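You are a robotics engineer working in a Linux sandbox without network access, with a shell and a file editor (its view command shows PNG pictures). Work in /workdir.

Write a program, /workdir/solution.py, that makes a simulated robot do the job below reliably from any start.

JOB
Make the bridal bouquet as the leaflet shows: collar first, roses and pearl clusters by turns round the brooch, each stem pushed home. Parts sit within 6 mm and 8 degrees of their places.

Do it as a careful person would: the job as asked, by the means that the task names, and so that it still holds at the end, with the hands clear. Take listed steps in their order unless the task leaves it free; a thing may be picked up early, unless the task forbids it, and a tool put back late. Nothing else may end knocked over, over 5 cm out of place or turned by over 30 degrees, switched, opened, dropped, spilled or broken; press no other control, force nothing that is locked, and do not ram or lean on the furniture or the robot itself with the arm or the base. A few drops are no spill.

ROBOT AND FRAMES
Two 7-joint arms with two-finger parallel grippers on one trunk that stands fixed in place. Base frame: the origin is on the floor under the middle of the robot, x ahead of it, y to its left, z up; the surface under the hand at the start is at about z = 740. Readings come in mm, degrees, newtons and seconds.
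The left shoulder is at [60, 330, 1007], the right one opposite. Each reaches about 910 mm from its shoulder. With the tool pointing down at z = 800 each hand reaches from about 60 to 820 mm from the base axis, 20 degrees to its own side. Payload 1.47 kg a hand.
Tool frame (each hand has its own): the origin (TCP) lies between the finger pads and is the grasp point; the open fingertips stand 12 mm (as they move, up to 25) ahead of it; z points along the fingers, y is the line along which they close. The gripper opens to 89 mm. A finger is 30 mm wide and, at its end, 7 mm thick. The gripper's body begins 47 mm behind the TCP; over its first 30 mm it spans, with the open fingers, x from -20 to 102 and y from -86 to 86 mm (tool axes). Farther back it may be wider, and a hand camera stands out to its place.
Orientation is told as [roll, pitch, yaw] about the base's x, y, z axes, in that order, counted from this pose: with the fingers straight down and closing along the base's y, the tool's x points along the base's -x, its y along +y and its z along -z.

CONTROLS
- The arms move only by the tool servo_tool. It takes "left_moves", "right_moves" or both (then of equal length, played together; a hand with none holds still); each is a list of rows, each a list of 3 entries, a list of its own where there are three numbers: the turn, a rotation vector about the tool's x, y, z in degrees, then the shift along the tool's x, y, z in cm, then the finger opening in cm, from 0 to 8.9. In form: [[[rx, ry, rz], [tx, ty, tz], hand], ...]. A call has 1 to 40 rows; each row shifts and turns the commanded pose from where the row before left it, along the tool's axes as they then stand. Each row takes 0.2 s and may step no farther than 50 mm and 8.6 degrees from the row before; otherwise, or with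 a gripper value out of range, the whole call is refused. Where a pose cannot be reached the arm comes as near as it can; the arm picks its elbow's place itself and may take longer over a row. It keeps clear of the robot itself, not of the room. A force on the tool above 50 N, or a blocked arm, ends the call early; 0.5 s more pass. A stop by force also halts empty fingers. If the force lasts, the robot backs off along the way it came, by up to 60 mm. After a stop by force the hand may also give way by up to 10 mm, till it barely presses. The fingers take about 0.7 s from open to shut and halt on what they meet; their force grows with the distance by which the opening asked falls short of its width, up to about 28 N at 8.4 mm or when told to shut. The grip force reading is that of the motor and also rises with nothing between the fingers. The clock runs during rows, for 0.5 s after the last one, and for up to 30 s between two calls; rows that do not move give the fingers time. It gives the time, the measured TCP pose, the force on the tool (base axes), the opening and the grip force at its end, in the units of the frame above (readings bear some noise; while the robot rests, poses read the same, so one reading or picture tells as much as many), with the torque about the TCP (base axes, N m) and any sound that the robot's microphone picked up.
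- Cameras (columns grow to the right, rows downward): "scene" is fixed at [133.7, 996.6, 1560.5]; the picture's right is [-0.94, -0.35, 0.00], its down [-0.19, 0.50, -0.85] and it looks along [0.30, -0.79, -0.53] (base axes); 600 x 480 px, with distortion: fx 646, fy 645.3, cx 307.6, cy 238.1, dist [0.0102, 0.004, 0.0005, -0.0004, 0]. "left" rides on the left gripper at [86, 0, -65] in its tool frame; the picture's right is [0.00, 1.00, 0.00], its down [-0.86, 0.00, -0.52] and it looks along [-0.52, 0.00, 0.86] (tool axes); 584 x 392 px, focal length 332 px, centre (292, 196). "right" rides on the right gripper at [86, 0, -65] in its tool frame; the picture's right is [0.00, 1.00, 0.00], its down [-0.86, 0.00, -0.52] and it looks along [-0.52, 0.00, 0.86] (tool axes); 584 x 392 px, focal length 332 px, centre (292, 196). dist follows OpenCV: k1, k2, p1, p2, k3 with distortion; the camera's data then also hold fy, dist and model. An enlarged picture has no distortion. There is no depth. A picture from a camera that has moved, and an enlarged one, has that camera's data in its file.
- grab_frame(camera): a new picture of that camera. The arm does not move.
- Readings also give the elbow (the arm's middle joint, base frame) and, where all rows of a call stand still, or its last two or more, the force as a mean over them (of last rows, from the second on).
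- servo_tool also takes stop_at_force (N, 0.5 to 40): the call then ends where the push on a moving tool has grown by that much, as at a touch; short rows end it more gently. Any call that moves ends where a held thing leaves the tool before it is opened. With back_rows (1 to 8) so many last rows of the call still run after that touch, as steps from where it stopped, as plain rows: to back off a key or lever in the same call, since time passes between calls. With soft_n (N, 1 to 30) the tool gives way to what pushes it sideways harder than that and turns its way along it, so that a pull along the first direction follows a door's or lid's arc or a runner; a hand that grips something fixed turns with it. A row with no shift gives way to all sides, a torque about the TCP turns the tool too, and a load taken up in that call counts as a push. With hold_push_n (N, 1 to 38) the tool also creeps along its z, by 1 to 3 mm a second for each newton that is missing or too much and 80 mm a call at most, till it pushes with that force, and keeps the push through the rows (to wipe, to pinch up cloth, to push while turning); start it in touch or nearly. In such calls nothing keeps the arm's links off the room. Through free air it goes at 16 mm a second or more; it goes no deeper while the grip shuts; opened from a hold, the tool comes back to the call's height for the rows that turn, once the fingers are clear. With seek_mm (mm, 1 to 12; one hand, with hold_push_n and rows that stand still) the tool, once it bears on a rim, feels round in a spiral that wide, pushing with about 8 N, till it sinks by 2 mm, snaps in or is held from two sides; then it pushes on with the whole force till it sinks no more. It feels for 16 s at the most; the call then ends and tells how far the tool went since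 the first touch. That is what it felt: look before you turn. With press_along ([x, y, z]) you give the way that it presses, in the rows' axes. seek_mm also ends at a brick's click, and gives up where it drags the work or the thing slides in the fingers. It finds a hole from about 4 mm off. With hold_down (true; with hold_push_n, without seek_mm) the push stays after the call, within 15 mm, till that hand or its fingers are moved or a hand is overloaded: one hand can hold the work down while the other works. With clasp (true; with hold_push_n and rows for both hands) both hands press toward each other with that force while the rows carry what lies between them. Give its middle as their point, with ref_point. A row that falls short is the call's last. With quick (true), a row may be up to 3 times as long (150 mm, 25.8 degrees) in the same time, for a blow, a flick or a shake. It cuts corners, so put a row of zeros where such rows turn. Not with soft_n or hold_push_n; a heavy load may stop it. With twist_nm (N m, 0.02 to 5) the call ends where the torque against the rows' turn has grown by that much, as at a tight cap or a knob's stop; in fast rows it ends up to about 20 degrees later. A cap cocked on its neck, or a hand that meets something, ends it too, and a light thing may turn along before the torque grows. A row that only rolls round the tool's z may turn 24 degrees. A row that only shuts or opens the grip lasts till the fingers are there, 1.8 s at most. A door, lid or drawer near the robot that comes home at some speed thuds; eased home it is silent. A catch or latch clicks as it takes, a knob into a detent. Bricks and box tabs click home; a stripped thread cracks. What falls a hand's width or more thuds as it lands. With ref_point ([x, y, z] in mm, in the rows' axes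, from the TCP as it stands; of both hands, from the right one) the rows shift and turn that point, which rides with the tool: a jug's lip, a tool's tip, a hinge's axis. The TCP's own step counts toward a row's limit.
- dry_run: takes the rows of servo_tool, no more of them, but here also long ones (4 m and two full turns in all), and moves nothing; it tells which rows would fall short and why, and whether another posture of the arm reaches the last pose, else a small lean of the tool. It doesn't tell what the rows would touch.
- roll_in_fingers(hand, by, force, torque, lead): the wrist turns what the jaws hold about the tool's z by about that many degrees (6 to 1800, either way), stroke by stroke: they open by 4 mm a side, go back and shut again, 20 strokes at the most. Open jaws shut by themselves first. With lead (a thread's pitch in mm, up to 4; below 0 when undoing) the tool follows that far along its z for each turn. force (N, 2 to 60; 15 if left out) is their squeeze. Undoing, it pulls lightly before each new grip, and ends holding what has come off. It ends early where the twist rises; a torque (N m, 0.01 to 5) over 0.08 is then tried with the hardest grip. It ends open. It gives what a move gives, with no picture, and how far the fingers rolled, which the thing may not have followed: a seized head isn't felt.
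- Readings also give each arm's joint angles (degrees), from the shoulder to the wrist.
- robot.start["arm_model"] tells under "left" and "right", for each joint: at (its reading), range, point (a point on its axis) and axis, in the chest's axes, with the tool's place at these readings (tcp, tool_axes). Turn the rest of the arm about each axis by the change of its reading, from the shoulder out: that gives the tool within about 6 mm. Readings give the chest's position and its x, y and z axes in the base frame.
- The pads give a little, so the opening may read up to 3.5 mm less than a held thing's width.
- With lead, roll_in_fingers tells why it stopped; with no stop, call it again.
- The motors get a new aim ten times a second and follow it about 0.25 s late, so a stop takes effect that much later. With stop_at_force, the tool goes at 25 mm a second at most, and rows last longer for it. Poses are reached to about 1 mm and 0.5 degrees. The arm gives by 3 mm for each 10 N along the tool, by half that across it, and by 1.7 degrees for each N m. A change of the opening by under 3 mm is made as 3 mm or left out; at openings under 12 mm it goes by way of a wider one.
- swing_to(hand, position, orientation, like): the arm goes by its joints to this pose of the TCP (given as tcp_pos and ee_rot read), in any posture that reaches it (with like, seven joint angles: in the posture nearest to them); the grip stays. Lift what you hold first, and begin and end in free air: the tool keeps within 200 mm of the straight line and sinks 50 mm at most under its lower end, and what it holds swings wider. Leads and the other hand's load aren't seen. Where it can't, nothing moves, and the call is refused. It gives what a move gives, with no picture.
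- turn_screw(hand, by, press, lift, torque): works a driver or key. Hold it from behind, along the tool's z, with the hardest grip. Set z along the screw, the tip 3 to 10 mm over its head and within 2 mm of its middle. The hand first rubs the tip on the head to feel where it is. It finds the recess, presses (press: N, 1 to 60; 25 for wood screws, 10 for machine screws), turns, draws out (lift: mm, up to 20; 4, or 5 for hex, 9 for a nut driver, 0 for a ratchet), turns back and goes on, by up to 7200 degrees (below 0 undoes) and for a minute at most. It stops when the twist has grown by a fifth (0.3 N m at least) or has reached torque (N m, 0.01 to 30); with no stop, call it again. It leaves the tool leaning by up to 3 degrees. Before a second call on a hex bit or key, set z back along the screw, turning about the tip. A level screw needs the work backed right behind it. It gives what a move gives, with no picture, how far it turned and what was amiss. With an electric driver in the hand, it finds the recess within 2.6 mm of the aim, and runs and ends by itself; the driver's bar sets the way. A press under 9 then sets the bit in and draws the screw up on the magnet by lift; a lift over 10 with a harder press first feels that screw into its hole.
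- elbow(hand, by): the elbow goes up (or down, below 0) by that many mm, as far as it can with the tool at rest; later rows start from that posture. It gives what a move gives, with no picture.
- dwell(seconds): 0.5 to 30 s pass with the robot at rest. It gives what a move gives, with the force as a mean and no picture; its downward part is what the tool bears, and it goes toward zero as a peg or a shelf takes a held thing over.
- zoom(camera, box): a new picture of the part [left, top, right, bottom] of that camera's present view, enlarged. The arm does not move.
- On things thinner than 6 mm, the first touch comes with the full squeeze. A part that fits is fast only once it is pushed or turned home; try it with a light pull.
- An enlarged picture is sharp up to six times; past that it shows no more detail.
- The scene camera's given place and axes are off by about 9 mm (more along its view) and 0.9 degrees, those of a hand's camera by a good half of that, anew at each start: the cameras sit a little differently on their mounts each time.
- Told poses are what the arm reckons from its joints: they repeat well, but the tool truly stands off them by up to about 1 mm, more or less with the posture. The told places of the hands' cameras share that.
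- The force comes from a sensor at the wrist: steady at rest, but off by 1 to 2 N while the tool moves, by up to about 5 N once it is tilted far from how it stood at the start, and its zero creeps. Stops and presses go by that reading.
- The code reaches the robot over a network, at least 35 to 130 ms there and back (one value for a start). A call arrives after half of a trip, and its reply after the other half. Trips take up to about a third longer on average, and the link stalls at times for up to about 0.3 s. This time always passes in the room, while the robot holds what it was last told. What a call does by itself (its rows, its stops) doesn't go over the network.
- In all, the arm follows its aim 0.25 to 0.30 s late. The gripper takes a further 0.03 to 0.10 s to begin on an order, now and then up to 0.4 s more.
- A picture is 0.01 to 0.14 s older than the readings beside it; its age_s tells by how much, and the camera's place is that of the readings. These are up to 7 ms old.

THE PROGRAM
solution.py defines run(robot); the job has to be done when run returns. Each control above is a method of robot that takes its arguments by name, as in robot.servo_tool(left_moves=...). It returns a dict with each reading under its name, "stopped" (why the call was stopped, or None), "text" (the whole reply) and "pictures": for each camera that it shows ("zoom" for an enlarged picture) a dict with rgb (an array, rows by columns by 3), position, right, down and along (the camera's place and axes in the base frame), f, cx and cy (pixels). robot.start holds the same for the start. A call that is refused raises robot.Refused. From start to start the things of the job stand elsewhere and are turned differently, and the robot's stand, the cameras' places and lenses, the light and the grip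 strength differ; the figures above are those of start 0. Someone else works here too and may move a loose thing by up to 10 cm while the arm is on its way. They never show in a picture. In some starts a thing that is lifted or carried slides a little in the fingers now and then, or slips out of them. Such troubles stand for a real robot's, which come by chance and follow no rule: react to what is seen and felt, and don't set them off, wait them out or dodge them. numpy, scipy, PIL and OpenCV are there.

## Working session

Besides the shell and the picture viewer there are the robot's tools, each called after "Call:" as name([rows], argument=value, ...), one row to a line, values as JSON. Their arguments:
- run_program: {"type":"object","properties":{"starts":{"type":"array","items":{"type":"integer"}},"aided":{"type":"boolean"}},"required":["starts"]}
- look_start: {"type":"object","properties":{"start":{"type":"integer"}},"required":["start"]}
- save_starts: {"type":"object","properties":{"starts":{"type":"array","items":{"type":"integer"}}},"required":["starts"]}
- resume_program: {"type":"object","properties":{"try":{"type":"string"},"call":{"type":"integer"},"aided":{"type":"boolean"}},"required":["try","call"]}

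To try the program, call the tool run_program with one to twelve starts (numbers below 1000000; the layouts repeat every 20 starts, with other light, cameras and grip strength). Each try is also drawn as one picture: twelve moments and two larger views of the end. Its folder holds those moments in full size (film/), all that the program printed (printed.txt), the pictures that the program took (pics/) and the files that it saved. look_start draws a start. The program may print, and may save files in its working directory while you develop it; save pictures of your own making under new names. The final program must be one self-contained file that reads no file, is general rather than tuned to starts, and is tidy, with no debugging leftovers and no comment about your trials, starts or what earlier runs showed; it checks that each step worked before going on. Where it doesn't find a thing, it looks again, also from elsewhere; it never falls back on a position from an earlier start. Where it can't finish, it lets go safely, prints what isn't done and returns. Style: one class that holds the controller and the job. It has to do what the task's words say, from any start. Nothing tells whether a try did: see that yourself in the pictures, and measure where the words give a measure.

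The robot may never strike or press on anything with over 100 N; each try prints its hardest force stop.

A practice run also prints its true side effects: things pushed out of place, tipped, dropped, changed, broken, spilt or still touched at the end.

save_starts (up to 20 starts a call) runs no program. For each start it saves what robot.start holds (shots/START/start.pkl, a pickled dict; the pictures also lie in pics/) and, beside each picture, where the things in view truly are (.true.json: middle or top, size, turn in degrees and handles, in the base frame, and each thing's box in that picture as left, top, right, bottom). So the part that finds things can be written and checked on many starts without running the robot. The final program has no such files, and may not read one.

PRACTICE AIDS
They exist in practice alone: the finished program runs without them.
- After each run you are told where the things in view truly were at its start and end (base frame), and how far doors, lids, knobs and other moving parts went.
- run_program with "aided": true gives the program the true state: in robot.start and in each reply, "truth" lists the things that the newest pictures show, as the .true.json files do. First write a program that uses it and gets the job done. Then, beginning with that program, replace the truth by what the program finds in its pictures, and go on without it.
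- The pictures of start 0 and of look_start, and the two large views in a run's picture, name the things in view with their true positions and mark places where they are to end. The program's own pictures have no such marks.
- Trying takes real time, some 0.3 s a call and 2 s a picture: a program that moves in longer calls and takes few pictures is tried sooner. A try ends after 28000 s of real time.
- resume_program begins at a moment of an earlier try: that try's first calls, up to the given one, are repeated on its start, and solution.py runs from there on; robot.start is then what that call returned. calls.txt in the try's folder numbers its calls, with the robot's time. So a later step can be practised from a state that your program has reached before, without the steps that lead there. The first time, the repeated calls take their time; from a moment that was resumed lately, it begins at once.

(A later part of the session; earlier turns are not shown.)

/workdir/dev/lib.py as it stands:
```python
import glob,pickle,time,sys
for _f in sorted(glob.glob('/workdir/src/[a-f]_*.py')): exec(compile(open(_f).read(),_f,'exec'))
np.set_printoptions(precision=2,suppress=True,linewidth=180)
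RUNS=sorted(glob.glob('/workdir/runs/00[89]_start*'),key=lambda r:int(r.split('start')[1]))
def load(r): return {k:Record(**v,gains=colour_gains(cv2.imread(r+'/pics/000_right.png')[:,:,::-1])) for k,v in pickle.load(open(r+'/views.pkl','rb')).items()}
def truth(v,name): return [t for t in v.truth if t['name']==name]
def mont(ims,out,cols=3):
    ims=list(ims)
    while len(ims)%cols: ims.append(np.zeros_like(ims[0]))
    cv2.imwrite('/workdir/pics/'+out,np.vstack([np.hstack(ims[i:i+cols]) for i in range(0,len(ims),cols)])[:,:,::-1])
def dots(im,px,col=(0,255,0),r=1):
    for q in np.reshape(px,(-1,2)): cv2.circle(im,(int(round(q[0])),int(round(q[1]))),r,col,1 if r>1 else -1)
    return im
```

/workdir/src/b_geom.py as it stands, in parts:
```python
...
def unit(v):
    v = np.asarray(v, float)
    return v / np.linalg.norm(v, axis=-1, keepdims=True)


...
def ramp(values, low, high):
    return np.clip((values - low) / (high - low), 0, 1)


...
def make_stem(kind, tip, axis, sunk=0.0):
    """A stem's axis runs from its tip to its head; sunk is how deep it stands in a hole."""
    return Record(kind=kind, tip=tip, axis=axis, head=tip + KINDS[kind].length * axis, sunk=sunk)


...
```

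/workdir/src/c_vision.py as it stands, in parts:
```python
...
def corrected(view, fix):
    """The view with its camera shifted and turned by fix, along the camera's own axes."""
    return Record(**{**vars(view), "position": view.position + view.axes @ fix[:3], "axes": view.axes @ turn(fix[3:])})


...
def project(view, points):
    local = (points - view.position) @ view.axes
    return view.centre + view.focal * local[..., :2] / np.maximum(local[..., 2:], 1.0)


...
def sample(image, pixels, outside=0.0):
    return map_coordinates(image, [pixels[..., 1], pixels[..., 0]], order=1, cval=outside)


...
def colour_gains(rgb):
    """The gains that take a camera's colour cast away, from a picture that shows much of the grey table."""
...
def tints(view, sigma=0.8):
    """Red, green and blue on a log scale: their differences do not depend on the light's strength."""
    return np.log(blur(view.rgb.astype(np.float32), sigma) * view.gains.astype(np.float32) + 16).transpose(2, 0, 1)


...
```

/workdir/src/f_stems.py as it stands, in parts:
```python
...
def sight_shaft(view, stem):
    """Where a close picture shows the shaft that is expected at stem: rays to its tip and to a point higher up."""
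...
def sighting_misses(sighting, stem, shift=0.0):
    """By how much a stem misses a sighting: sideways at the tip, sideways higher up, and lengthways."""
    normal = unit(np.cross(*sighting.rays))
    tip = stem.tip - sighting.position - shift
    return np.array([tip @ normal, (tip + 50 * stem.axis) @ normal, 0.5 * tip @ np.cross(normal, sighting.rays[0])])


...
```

```bash
cd /workdir && head -c 9000 runs/011_start4/printed.txt
```

```text
7 holder [417.02, -114.75, 823.3] -5.92 0.54 [0.02, -0.75, 0.0]
30 calibration [-2.98, 2.62, -9.14, -0.1, 0.3, -0.02] [437.73, -402.58, 762.91, 0.01, -0.03, 1.78] 0.3
38 collar before grip [-0.22, 0.19, 0.04, -0.31, -0.0, -0.17] 28
43 gripped collar 58.2 [-0.2, 0.0, 0.2]
48 holder [417.18, -115.67, 823.3] -5.91 0.52 [0.15, -0.93, 0.0]
50 held collar [0.3, 0.41, 18.08] [-0.01, 0.01, -1.0] 21
58 collar touch True [-0.05, 0.35, -1.38] [-0.2, 0.0, 0.8]
60 collar pressed [0.65, 0.75, -1.28] [-2.7, -1.4, 10.2]
65 holder [417.4, -115.94, 823.3] -5.83 0.49 [0.22, -0.27, 0.0]
65 collar check [0.67, 0.72, -1.04, 0.6, 0.23, -4.6]
83   stem rose [394.5, 21.5, 819.0] [0.0, 0.0, 1.0] 0.95
83   stem rose [319.5, 21.5, 819.0] [0.0, 0.0, 1.0] 0.89
83   stem brooch [472.5, 84.5, 843.0] [0.0, 0.0, 1.0] 0.86
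83   stem rose [396.0, 152.0, 819.0] [0.0, 0.0, 1.0] 0.74
83   stem pearl cluster [396.0, 87.5, 818.0] [0.0, 0.0, 1.0] 0.72
83   stem pearl cluster [319.5, 87.5, 818.0] [0.0, 0.0, 1.0] 0.68
83   stem pearl cluster [321.0, 153.5, 818.0] [0.0, 0.0, 1.0] 0.52
83 pick options rose [394.5, 21.5, 819.0] 758 0.04
92 grip [0.0, 0.0, 11.0] [-0.0, -0.0, 1.0] 0.05 [-0.2, 0.4, -45.1]
92 before grip 0.82 [-0.5, 2.0, 0.0]
97 gripped rose 36.5 [-0.2, 0.0, 0.5]
101 held stem 0 1 1 [-1.03, 0.46, 83.37] [1.06, 0.52, 10.4] [4.45, -0.04, 1.79] 0.56 2.46
103 held stem 50 1 2 [-3.63, 0.56, 87.66] [-1.39, 0.5, 14.69] [8.08, 0.5, -1.59] 1.01 1.25
108 held stem 180 1 3 [-2.81, 0.52, 86.32] [-0.99, 0.38, 13.34] [7.17, 0.31, -0.46] 0.94 0.38
108 slide check 0.2 [-0.17, 0.02, 0.0]
113 socket 5 0.0 [-6.9, -34.2, 126.4] [36.0, 0.9, -33.1, 125.4, 34.6, 71.6, 42.2]
113 slide check 1.82 [-0.54, -0.08, -0.84]
Setback with the rose: the rose slid in the fingers.
126 held stem 0 1 1 [-3.01, 0.6, 85.92] [-0.89, 0.59, 12.95] [7.15, 0.32, -0.49] 0.22 0.52
130 socket 2 0.02 [-35.8, -1.5, 19.5] [73.6, 10.6, -18.0, 113.3, -26.4, 79.3, -133.5]
130 slide check 0.78 [-0.76, 0.06, 0.13]
130 holder [416.82, -115.61, 823.3] -5.77 0.43 [-0.58, 0.33, 0.0]
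136 stem touch True -1.55 [-0.1, 1.4, 0.7]
138 stem pressed -1.67 [1.27, -0.27, -1.5] [-2.4, 5.2, 9.4]
146 holder [417.72, -115.5, 823.3] -5.74 0.5 [0.9, 0.11, 0.0]
146   check 2 rose 0.59 -3.0
146 pick options rose [319.5, 21.5, 819.0] 830 0.01
155 grip [0.0, 0.0, 11.0] [-0.2, 0.21, 0.96] 0.11 [-12.5, 11.6, -44.7]
155 before grip 0.63 [-0.5, -2.5, 0.0]
160 gripped rose 37.8 [0.3, -0.1, -0.2]
164 held stem 0 1 1 [-12.32, 21.72, 80.5] [2.72, 0.84, 12.19] [7.14, 0.32, -0.5] 0.45 0.52
176 socket 0 0.03 [-11.8, -23.9, 165.9] [48.5, 18.0, -38.5, 104.3, 31.7, 81.4, 15.9]
176 slide check 1.97 [-0.79, -0.18, -0.86]
Setback with the rose: the rose slid in the fingers.
183 held stem 0 1 1 [-12.43, 21.45, 80.89] [2.29, 0.98, 12.38] [7.04, 0.32, -0.56] 0.68 0.53
190 socket 0 0.03 [-11.4, -23.9, 166.0] [47.6, 18.0, -37.3, 104.1, 31.2, 81.3, 16.2]
190 slide check 2.36 [2.31, 0.61, 0.26]
Setback with the rose: the rose slid in the fingers.
197 held stem 0 1 1 [-11.09, 29.97, 77.06] [2.79, 1.53, 11.28] [6.96, 0.33, -0.61] 0.61 0.54
200 socket 4 0.08 [11.3, 26.0, -54.1] [38.5, -24.1, -28.6, 148.2, 20.8, 54.8, -123.7]
200 slide check 0.52 [-0.32, -0.25, 0.4]
200 holder [417.69, -115.91, 823.3] -5.79 0.57 [-0.03, -0.41, 0.0]
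208 stem touch True -2.23 [0.8, 0.1, -0.1]
209 stem pressed -2.55 [3.02, -0.09, -1.93] [-5.9, -7.8, 9.6]
215 holder [417.61, -115.36, 823.3] -5.66 0.49 [-0.08, 0.54, 0.0]
215   check 2 rose 0.68 -3.0
215   check 4 rose 0.74 -4.0
215 pick options rose [396.0, 152.0, 819.0] 882 0.04
223 grip [0.0, 0.0, 11.0] [-0.2, 0.21, 0.96] 0.07 [-12.2, 11.8, -59.7]
223 before grip 0.64 [0.0, 0.0, 0.0]
227 gripped rose 38.4 [0.4, 0.3, 0.1]
232 held stem 0 1 1 [-15.81, 16.51, 82.13] [0.52, 0.82, 12.73] [6.9, 0.33, -0.65] 0.49 0.52
239 socket 0 0.0 [1.5, -20.1, 150.2] [55.4, 19.7, -41.9, 101.6, 25.8, 81.3, 34.9]
239 slide check None None
239 holder [418.14, -115.64, 823.3] -5.56 0.42 [0.53, -0.28, 0.0]
245 stem touch True -2.29 [0.6, -0.1, 0.3]
246 stem pressed -2.63 [-1.29, -1.01, -2.39] [6.5, -1.9, 10.7]
255 holder [417.27, -115.62, 823.3] -5.81 0.52 [-0.87, 0.02, 0.0]
255   check 2 rose 0.59 -2.0
255   check 4 rose 0.71 -3.0
255   check 0 rose 0.63 -3.0
255 pick options pearl cluster [396.0, 87.5, 818.0] 1468 0.09
262 grip [0.0, 0.0, 11.0] [-0.21, -0.0, 0.98] 0.14 [0.0, 12.1, 119.8]
262 before grip 0.5 [-3.0, 0.5, 0.0]
267 gripped pearl cluster 34.6 [-0.2, 0.8, -0.1]
279 held stem 0 1 1 [-13.09, -1.63, 83.03] [1.0, 0.39, 12.45] [6.9, 0.33, -0.65] 0.24 0.51
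282 socket 1 0.08 [-35.2, 9.6, -41.9] [52.7, 41.7, -28.6, 69.0, 13.2, 109.7, -116.3]
282 slide check 1.33 [-0.92, -0.21, 0.47]
Setback with the pearl cluster: the pearl cluster slid in the fingers.
287 held stem 0 1 1 [-12.83, -2.15, 83.38] [1.18, 0.54, 12.81] [6.86, 0.33, -0.69] 0.44 0.51
290 socket 1 0.08 [-34.7, 9.8, -42.0] [46.1, 39.2, -17.9, 69.9, 8.3, 108.4, -112.6]
290 slide check 0.39 [-0.26, -0.28, 0.28]
290 holder [417.39, -115.03, 823.3] -5.95 0.37 [0.12, 0.59, 0.0]
298 stem touch True -2.01 [0.9, 0.6, 0.0]
299 stem pressed -2.21 [-0.94, -1.02, -1.73] [4.0, 5.5, 11.2]
307 holder [417.5, -115.38, 823.3] -5.69 0.52 [0.11, -0.35, 0.0]
307   check 2 rose 0.7 -3.0
307   check 4 rose 0.65 -2.0
307   check 0 rose 0.59 -3.0
307   check 1 pearl cluster 0.45 -1.0
307 pick options pearl cluster [319.5, 87.5, 818.0] 2035 0.12
316 grip [0.0, 0.0, 11.0] [-0.2, 0.21, 0.96] 0.16 [-12.3, 12.0, -60.1]
316 before grip 0.46 [-3.0, 0.0, 0.0]
320 gripped pearl cluster 35.5 [0.5, 0.2, 0.2]
326 held stem 0 1 1 [-16.49, 21.28, 80.16] [-2.24, 0.89, 12.59] [6.85, 0.33, -0.69] 0.37 0.52
332 socket 5 0.08 [-53.5, 14.7, -154.3] [26.6, 7.1, -34.0, 127.1, 53.3, 82.5, -66.4]
332 slide check 1.75 [-1.61, -0.07, 0.35]
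Setback with the pearl cluster: the pearl cluster slid in the fingers.
338 held stem 0 1 1 [-16.44, 21.13, 80.35] [-2.26, 0.95, 12.71] [6.82, 0.34, -0.71] 0.21 0.53
344 socket 5 0.08 [-53.5, 14.6, -154.3] [23.4, 6.8, -30.6, 127.2, 52.9, 82.2, -66.1]
344 slide check 1.4 [-1.36, -0.09, 0.23]
Setback with the pearl cluster: the pearl cluster slid in the fingers.
351 held stem 0 1 1 [-16.27, 21.04, 79.98] [-2.0, 1.08, 12.29] [6.8, 0.34, -0.72] 0.13 0.53
357 socket 5 0.09 [-53.1, 14.6, -154.1] [20.9, 6.5, -27.9, 127.2, 52.4, 81.7, -65.8]
357 slide check 1.01 [-1.0, -0.35, 0.11]
Setback with the pearl cluster: the pearl cluster slid in the fingers.
364 held stem 0 1 1 [-17.62, 17.78, 80.77] [-2.16, 1.23, 12.43] [6.82, 0.34, -0.71] 0.13 0.53
370 socket 5 0.09 [-50.3, 15.5, -154.7] [21.8, 3.5, -27.6, 129.5, 51.6, 77.5, -64.6]
370 slide check 11.62 [-11.17, -12.11, -1.58]
Setback with the pearl cluster: the pearl cluster slid in the fingers.
Not done: pearl cluster, pearl cluster, brooch.
```

View /workdir/runs/011_start4/film.png

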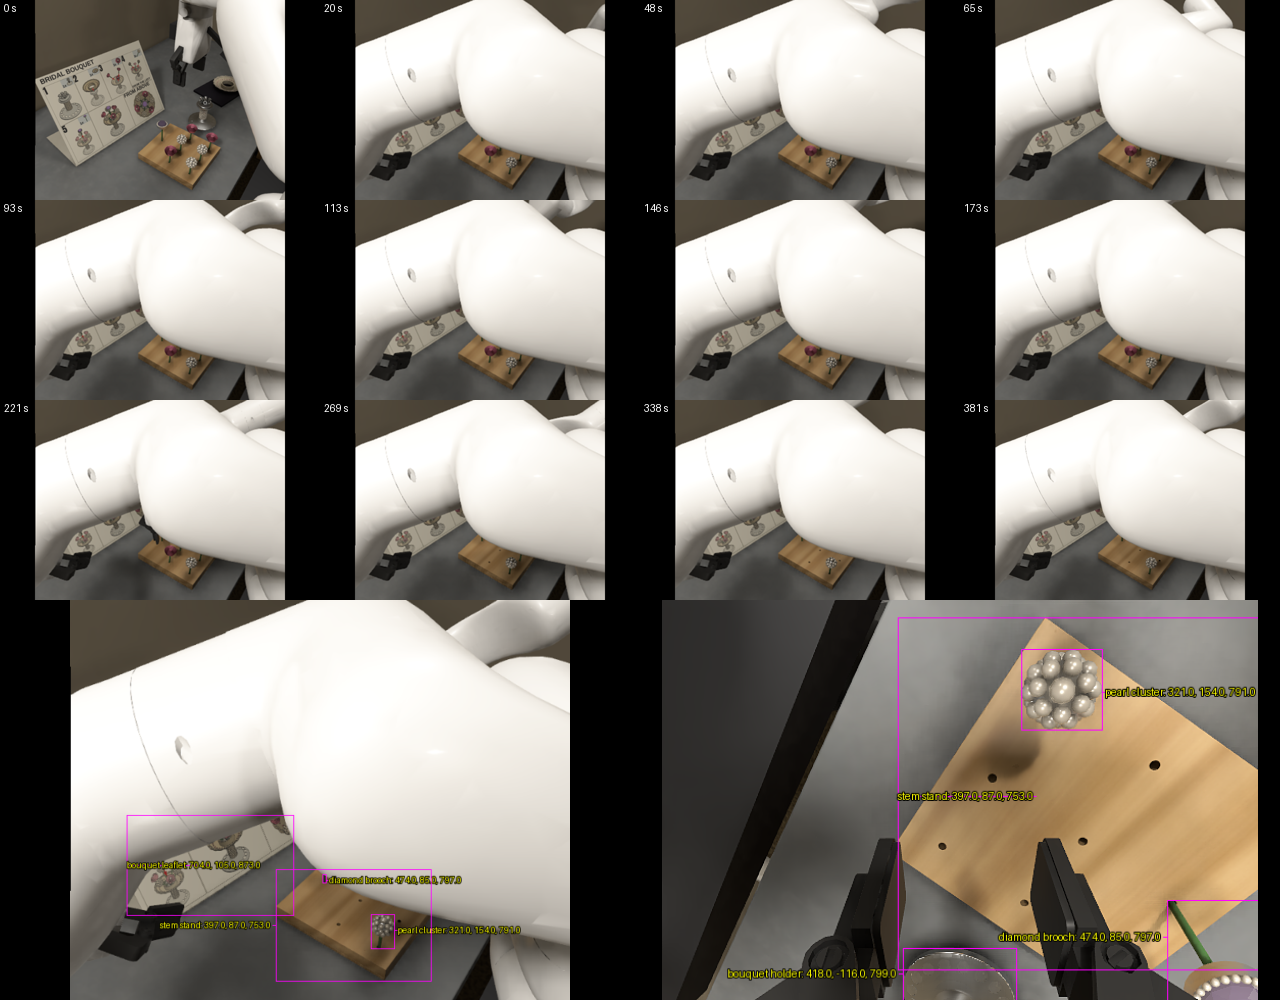

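```bash
cd /workdir && python3 - <<'E'
import re,json,glob
calls=open('runs/011_start4/calls.txt').read().splitlines()
print('\n'.join(c[:110] for c in calls if 'zoom' in c))
E
```

```text
6 7.8 s zoom
10 11.6 s zoom
13 13.8 s zoom
17 20.1 s zoom
20 24.3 s zoom
23 30.5 s zoom
36 48.4 s zoom
49 65.4 s zoom
50 66.0 s zoom
57 71.3 s zoom
61 80.9 s zoom
64 83.3 s zoom
71 92.6 s zoom
77 100.8 s zoom
78 100.9 s zoom
81 103.4 s zoom
84 108.4 s zoom
85 108.5 s zoom
88 112.6 s zoom
92 126.2 s zoom
93 126.2 s zoom
96 129.6 s zoom
100 132.8 s zoom
105 140.7 s zoom
109 146.4 s zoom
110 147.0 s zoom
117 155.0 s zoom
123 164.2 s zoom
124 164.3 s zoom
128 175.9 s zoom
132 183.2 s zoom
133 183.2 s zoom
136 189.6 s zoom
140 196.8 s zoom
141 196.9 s zoom
144 200.2 s zoom
149 204.4 s zoom
154 212.3 s zoom
158 215.1 s zoom
159 215.5 s zoom
165 222.7 s zoom
171 231.8 s zoom
172 231.9 s zoom
175 239.1 s zoom
178 241.3 s zoom
183 249.4 s zoom
188 255.2 s zoom
189 255.7 s zoom
194 262.5 s zoom
202 278.8 s zoom
203 278.9 s zoom
206 282.2 s zoom
210 286.6 s zoom
211 286.7 s zoom
214 290.1 s zoom
219 294.2 s zoom
224 302.2 s zoom
229 306.9 s zoom
230 307.4 s zoom
237 316.6 s zoom
243 325.7 s zoom
244 325.8 s zoom
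247 331.7 s zoom
250 338.1 s zoom
251 338.1 s zoom
254 344.5 s zoom
257 350.8 s zoom
258 350.9 s zoom
261 357.2 s zoom
264 363.6 s zoom
265 363.7 s zoom
268 370.0 s zoom
```

```bash
cd /workdir && cat > dev/zm.py <<'E'
"""zm.py RUN idx... : montage of the idx-th zoom pictures by robot time"""
import sys,glob,cv2,numpy as np
run=glob.glob('/workdir/runs/'+sys.argv[1]+'*')[0]
times=[float(c.split()[1]) for c in open(run+'/calls.txt') if 'zoom' in c]
files=sorted(glob.glob(run+'/pics/*_zoom.png'))
ims=[]
cols=3
for a in sys.argv[2:]:
    k=0
    if '+' in a: a,k=a.split('+'); k=int(k)
    i=int(np.argmin(np.abs(np.array(times)-float(a))))+k
    im=cv2.resize(cv2.imread(files[i]),(584,392))
    cv2.putText(im,f"{times[i]} {files[i].split('/')[-1]}",(5,15),0,0.5,(0,255,255),1)
    ims.append(im)
while len(ims)%cols: ims.append(np.zeros_like(ims[0]))
cv2.imwrite('/workdir/pics/m.png',np.vstack([np.hstack(ims[i:i+cols]) for i in range(0,len(ims),cols)]))
E
python3 dev/zm.py 011_start4 108.5 112.6 129.6 175.9 189.6 239.1 331.7 344.5 370
```

```text
(no output)
```

View /workdir/pics/m.png

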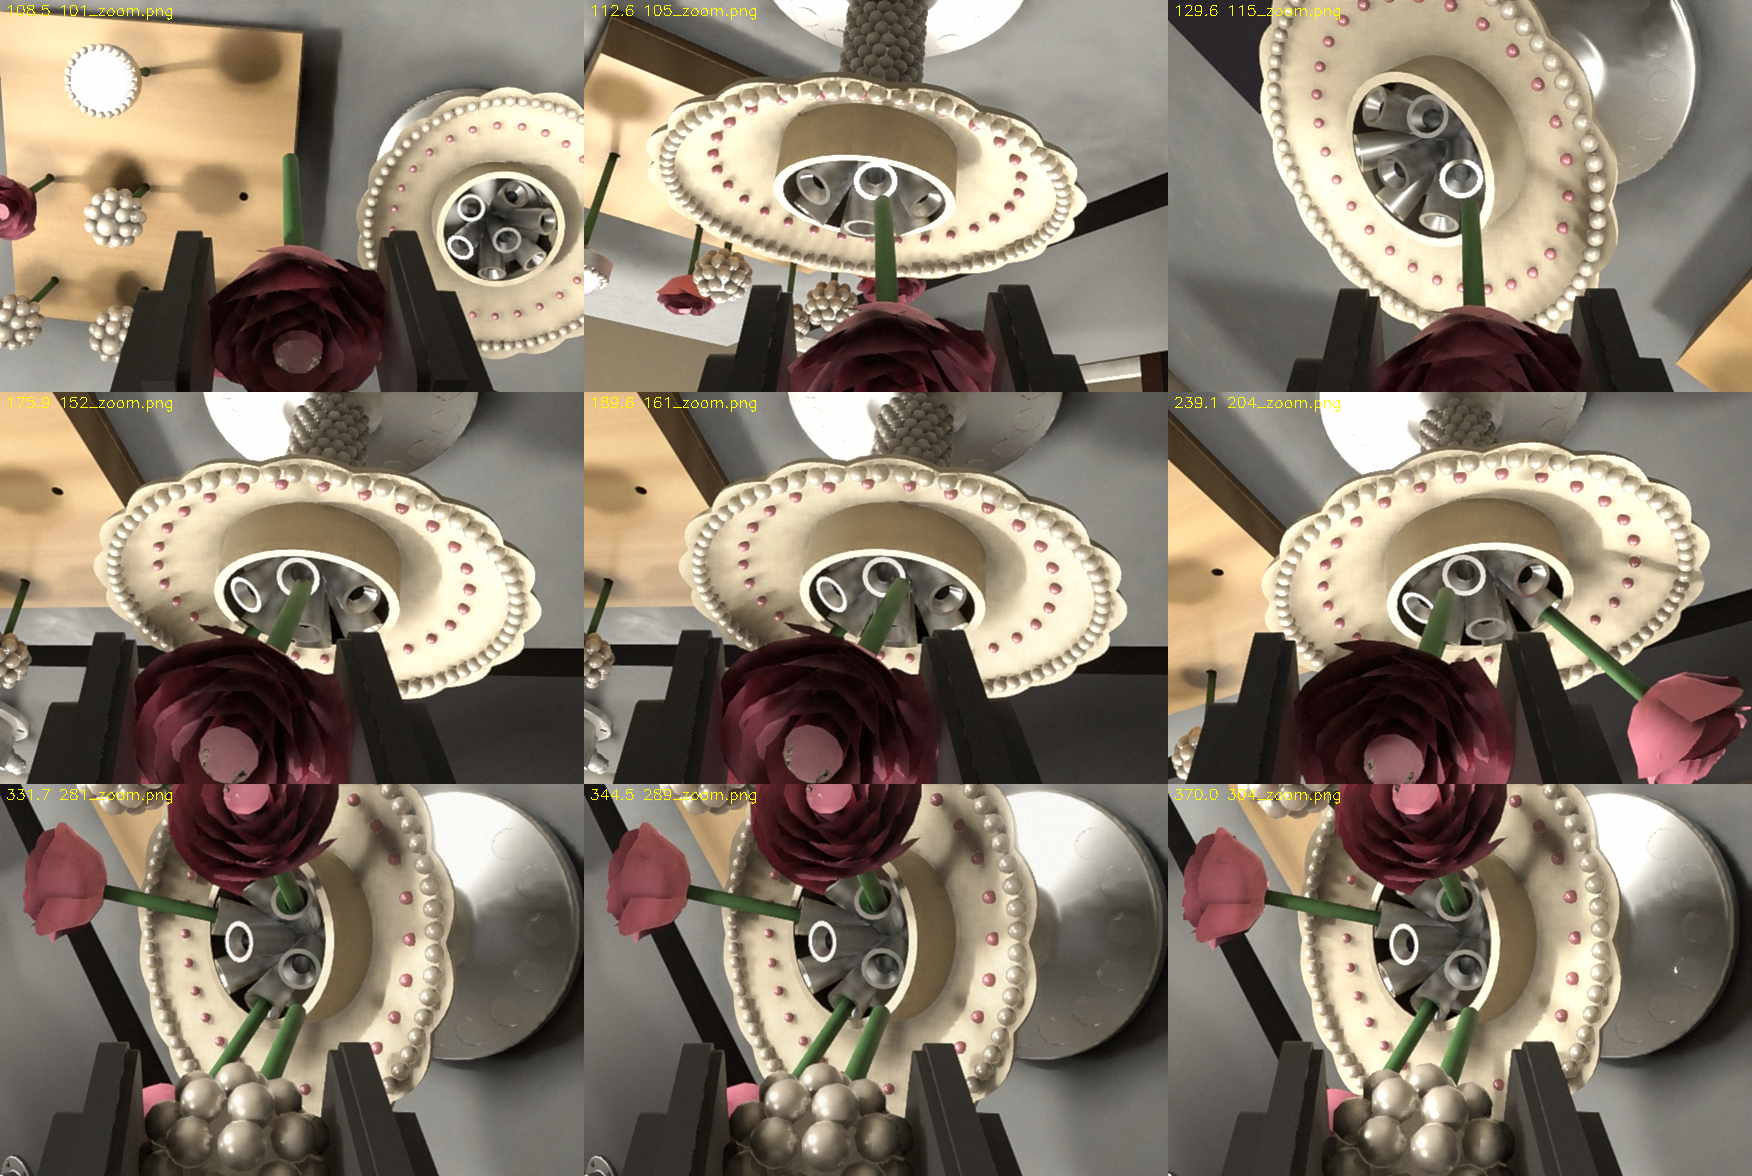

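```bash
cd /workdir && cat runs/011_start4/pics/281_zoom.json; cat runs/011_start4/pics/000_right.json; python3 - <<'E'
import glob,json,cv2,numpy as np
run='runs/011_start4'
times=[float(c.split()[1]) for c in open(run+'/calls.txt') if 'zoom' in c]
files=sorted(glob.glob(run+'/pics/*_zoom.png'))
for t in (100.8,108.5,112.6,325.7,331.7):
    i=int(np.argmin(np.abs(np.array(times)-t))); print(t,open(files[i][:-3]+'json').read().replace('\n','').replace(' ',''))
E
```

```text
{"position": [537.1, -209.8, 986.5], "right": [0.4412, -0.4489, -0.7771], "down": [-0.6373, -0.7664, 0.081], "along": [-0.632, 0.4595, -0.6241], "f": 675.4, "cx": 215.7, "cy": 187.9, "age_s": 0.112}{"position": [272.9, -154.8, 1177.0], "right": [-0.0003, 1.0, -0.0005], "down": [0.8559, 0.0005, 0.5172], "along": [0.5172, -0.0003, -0.8559], "f": 331.9, "cx": 292.0, "cy": 196.0, "age_s": 0.098}100.8 {"position":[352.0,-37.9,1062.6],"right":[-0.0486,0.9928,0.1094],"down":[0.6973,-0.0447,0.7154],"along":[0.7151,0.1111,-0.6902],"f":570.6,"cx":282.5,"cy":171.9,"age_s":0.115}
108.5 {"position":[518.4,-35.1,1106.8],"right":[0.0532,-0.9924,-0.1112],"down":[-0.9584,-0.0819,0.2733],"along":[-0.2802,0.0921,-0.9556],"f":580.8,"cx":280.6,"cy":169.8,"age_s":0.121}
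112.6 {"position":[508.0,-282.7,935.7],"right":[-0.8398,-0.5336,-0.1002],"down":[-0.2996,0.3015,0.9053],"along":[-0.4528,0.7902,-0.413],"f":673.0,"cx":287.9,"cy":214.2,"age_s":0.109}
325.7 {"position":[338.6,-21.6,1055.2],"right":[0.045,0.9956,-0.082],"down":[0.6972,0.0275,0.7164],"along":[0.7155,-0.0895,-0.6929],"f":578.2,"cx":247.6,"cy":137.6,"age_s":0.1}
331.7 {"position":[537.1,-209.8,986.5],"right":[0.4412,-0.4489,-0.7771],"down":[-0.6373,-0.7664,0.081],"along":[-0.632,0.4595,-0.6241],"f":675.4,"cx":215.7,"cy":187.9,"age_s":0.112}
```

```bash
cd /workdir && cat > dev/ov.py <<'E'
import sys,glob,json,cv2,numpy as np
run=glob.glob('/workdir/runs/'+sys.argv[1]+'*')[0]
times=[float(c.split()[1]) for c in open(run+'/calls.txt') if 'zoom' in c]
files=sorted(glob.glob(run+'/pics/*_zoom.png'))
ims=[]
for t in sys.argv[2:]:
    i=int(np.argmin(np.abs(np.array(times)-float(t))))
    j=json.load(open(files[i][:-3]+'json')); im=cv2.imread(files[i])
    F=1500;s=F/j['f']
    M=np.array([[s,0,100-s*j['cx']],[0,s,60-s*j['cy']]])
    o=cv2.warpAffine(im,M,(400,400),flags=cv2.INTER_CUBIC)
    for x in range(0,400,50): o[:,x]=o[:,x]//2+[127,0,0]; o[x]=o[x]//2+[127,0,0]
    cv2.putText(o,t,(5,15),0,0.5,(0,255,255),1); ims.append(o)
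while len(ims)%4: ims.append(ims[0]*0)
cv2.imwrite('/workdir/pics/m.png',np.vstack([np.hstack(ims[i:i+4]) for i in range(0,len(ims),4)]))
E
python3 dev/ov.py 011_start4 100.8 108.5 112.6 129.6 164.2 175.9 183.2 189.6 325.7 331.7 338.1 344.5
```

```text
(no output)
```

View /workdir/pics/m.png

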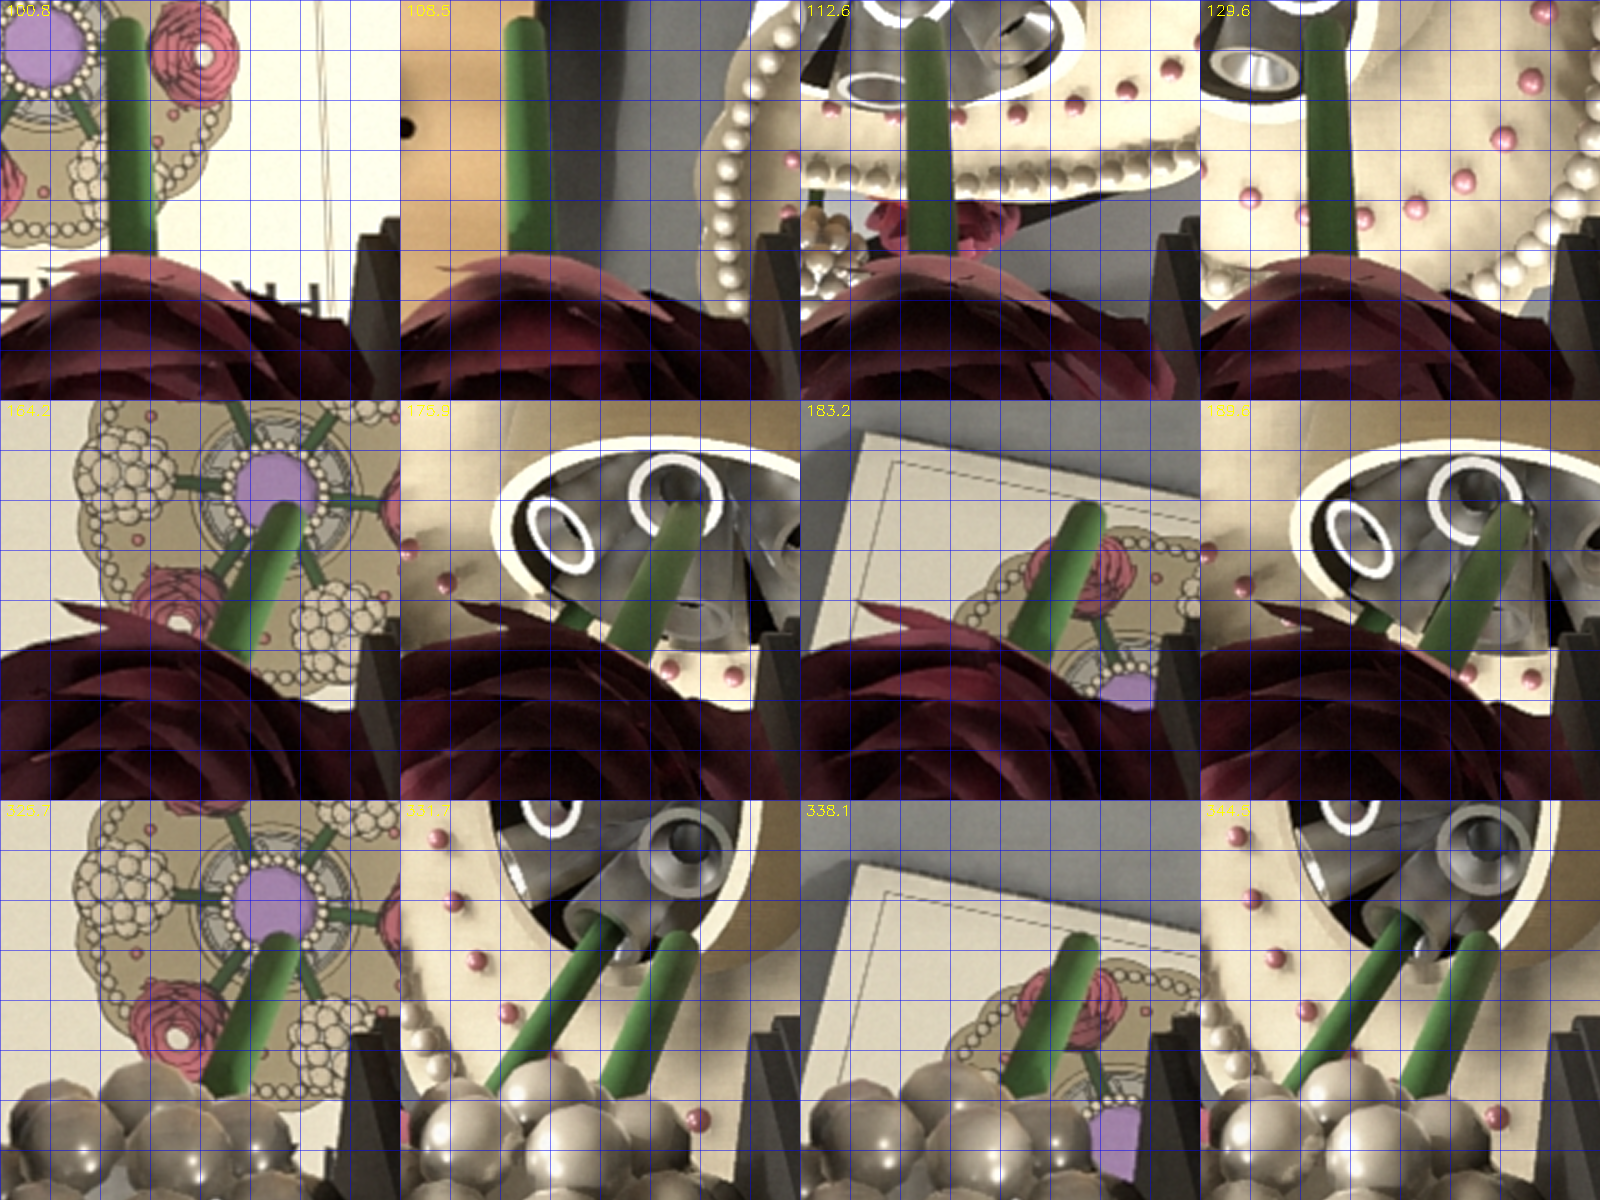

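```bash
cd /workdir && cat > dev/t9.py <<'E'
exec(open('/workdir/dev/lib.py').read())
import json
run='/workdir/runs/011_start4'
times=[float(c.split()[1]) for c in open(run+'/calls.txt') if 'zoom' in c]
files=sorted(glob.glob(run+'/pics/*_zoom.png'))
gains=colour_gains(cv2.imread(run+'/pics/000_right.png')[:,:,::-1]); print(gains)
fix=np.array([-2.98, 2.62, -9.14, -0.1, 0.3, -0.02])
def tv(t):
    i=int(np.argmin(np.abs(np.array(times)-t))); j=json.load(open(files[i][:-3]+'json'))
    v=Record(rgb=cv2.imread(files[i])[:,:,::-1],position=np.array([86.,0,-65]),focal=j['f'],centre=np.array([j['cx'],j['cy']])-.5,gains=gains,
      axes=np.column_stack([[0,1,0],[-.856,0,-.517],[-.517,0,.856]]))
    return corrected(v,fix)
sets=[([-2.81, 0.52, 86.32],[-0.99, 0.38, 13.34],'rose',[100.8,108.5,112.6,126.2,129.6,132.8]),
([-12.32, 21.72, 80.5],[2.72, 0.84, 12.19],'rose',[164.2,175.9,183.2,189.6]),
([-11.09, 29.97, 77.06],[2.79, 1.53, 11.28],'rose',[196.8,200.2]),
([-15.81, 16.51, 82.13],[0.52, 0.82, 12.73],'rose',[231.8,239.1]),
([-13.09, -1.63, 83.03],[1.0, 0.39, 12.45],'pearl cluster',[278.8,282.2,286.6,290.1]),
([-16.49, 21.28, 80.16],[-2.24, 0.89, 12.59],'pearl cluster',[325.7,331.7,338.1,344.5,350.8,357.2,363.6,370])]
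ims=[]
for tip,head,kind,ts in sets:
    st=make_stem(kind,np.array(tip),unit(np.array(head)-tip))
    for t in ts:
        v=tv(t); s=sight_shaft(v,st)
        print(t,s and sighting_misses(s,st)*[1,1,2])
        side = unit(np.cross(st.axis, v.position - st.tip))
        along, across = np.arange(-15, 55, 0.25), np.arange(-8, 8.1, 0.25)
        px=project(v, st.tip + along[:, None, None] * st.axis + across[:, None] * side)
        r,g,b=tints(v,0.8)
        rgb=np.dstack([sample(v.rgb[...,c].astype(float),px) for c in range(3)])
        m1=ramp(sample(np.minimum(g-r,g-b),px),0.05,0.17)*255
        m2=ramp(sample(np.minimum(g-.7*r-.3*b,g-b),px),0.05,0.15)*255
        ims.append(np.vstack([rgb,np.dstack([m1]*3),np.dstack([m2]*3)]).astype(np.uint8))
    print()
mont(ims,'m.png',len(ims))
E
python3 dev/t9.py
```

```text
[0.99 1.   1.05]
100.8 [ 0.7   0.83 -0.25]
108.5 [ 0.46  0.64 -0.24]
112.6 [ 0.27  0.64 -2.18]
126.2 [ 0.73  0.81 -0.24]
129.6 [-0.05  0.82 -0.24]
132.8 [-0.16  0.89 -0.23]

164.2 [0.63 0.62 0.18]
175.9 [-0.14  0.48 -1.93]
183.2 [0.34 0.75 0.55]
189.6 [2.89 1.43 0.49]

196.8 [0.45 0.49 0.4 ]
200.2 [0.13 0.25 0.81]

231.8 [0.7  0.67 0.18]
239.1 None

278.8 [ 0.41  0.5  -0.38]
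282.2 [-0.46  0.28  0.57]
286.6 [-0.98  1.81  0.69]
290.1 [-0.22  0.22  0.55]

325.7 [ 0.55  0.54 -0.  ]
331.7 [-1.05  0.51  0.47]
338.1 [0.38 0.56 0.19]
344.5 [-0.96  0.49  0.26]
350.8 [0.32 0.63 0.19]
357.2 [-0.62  0.31  0.22]
363.6 [-2.58 -0.12 -1.61]
370 [-3.56 -0.56 -1.68]
```

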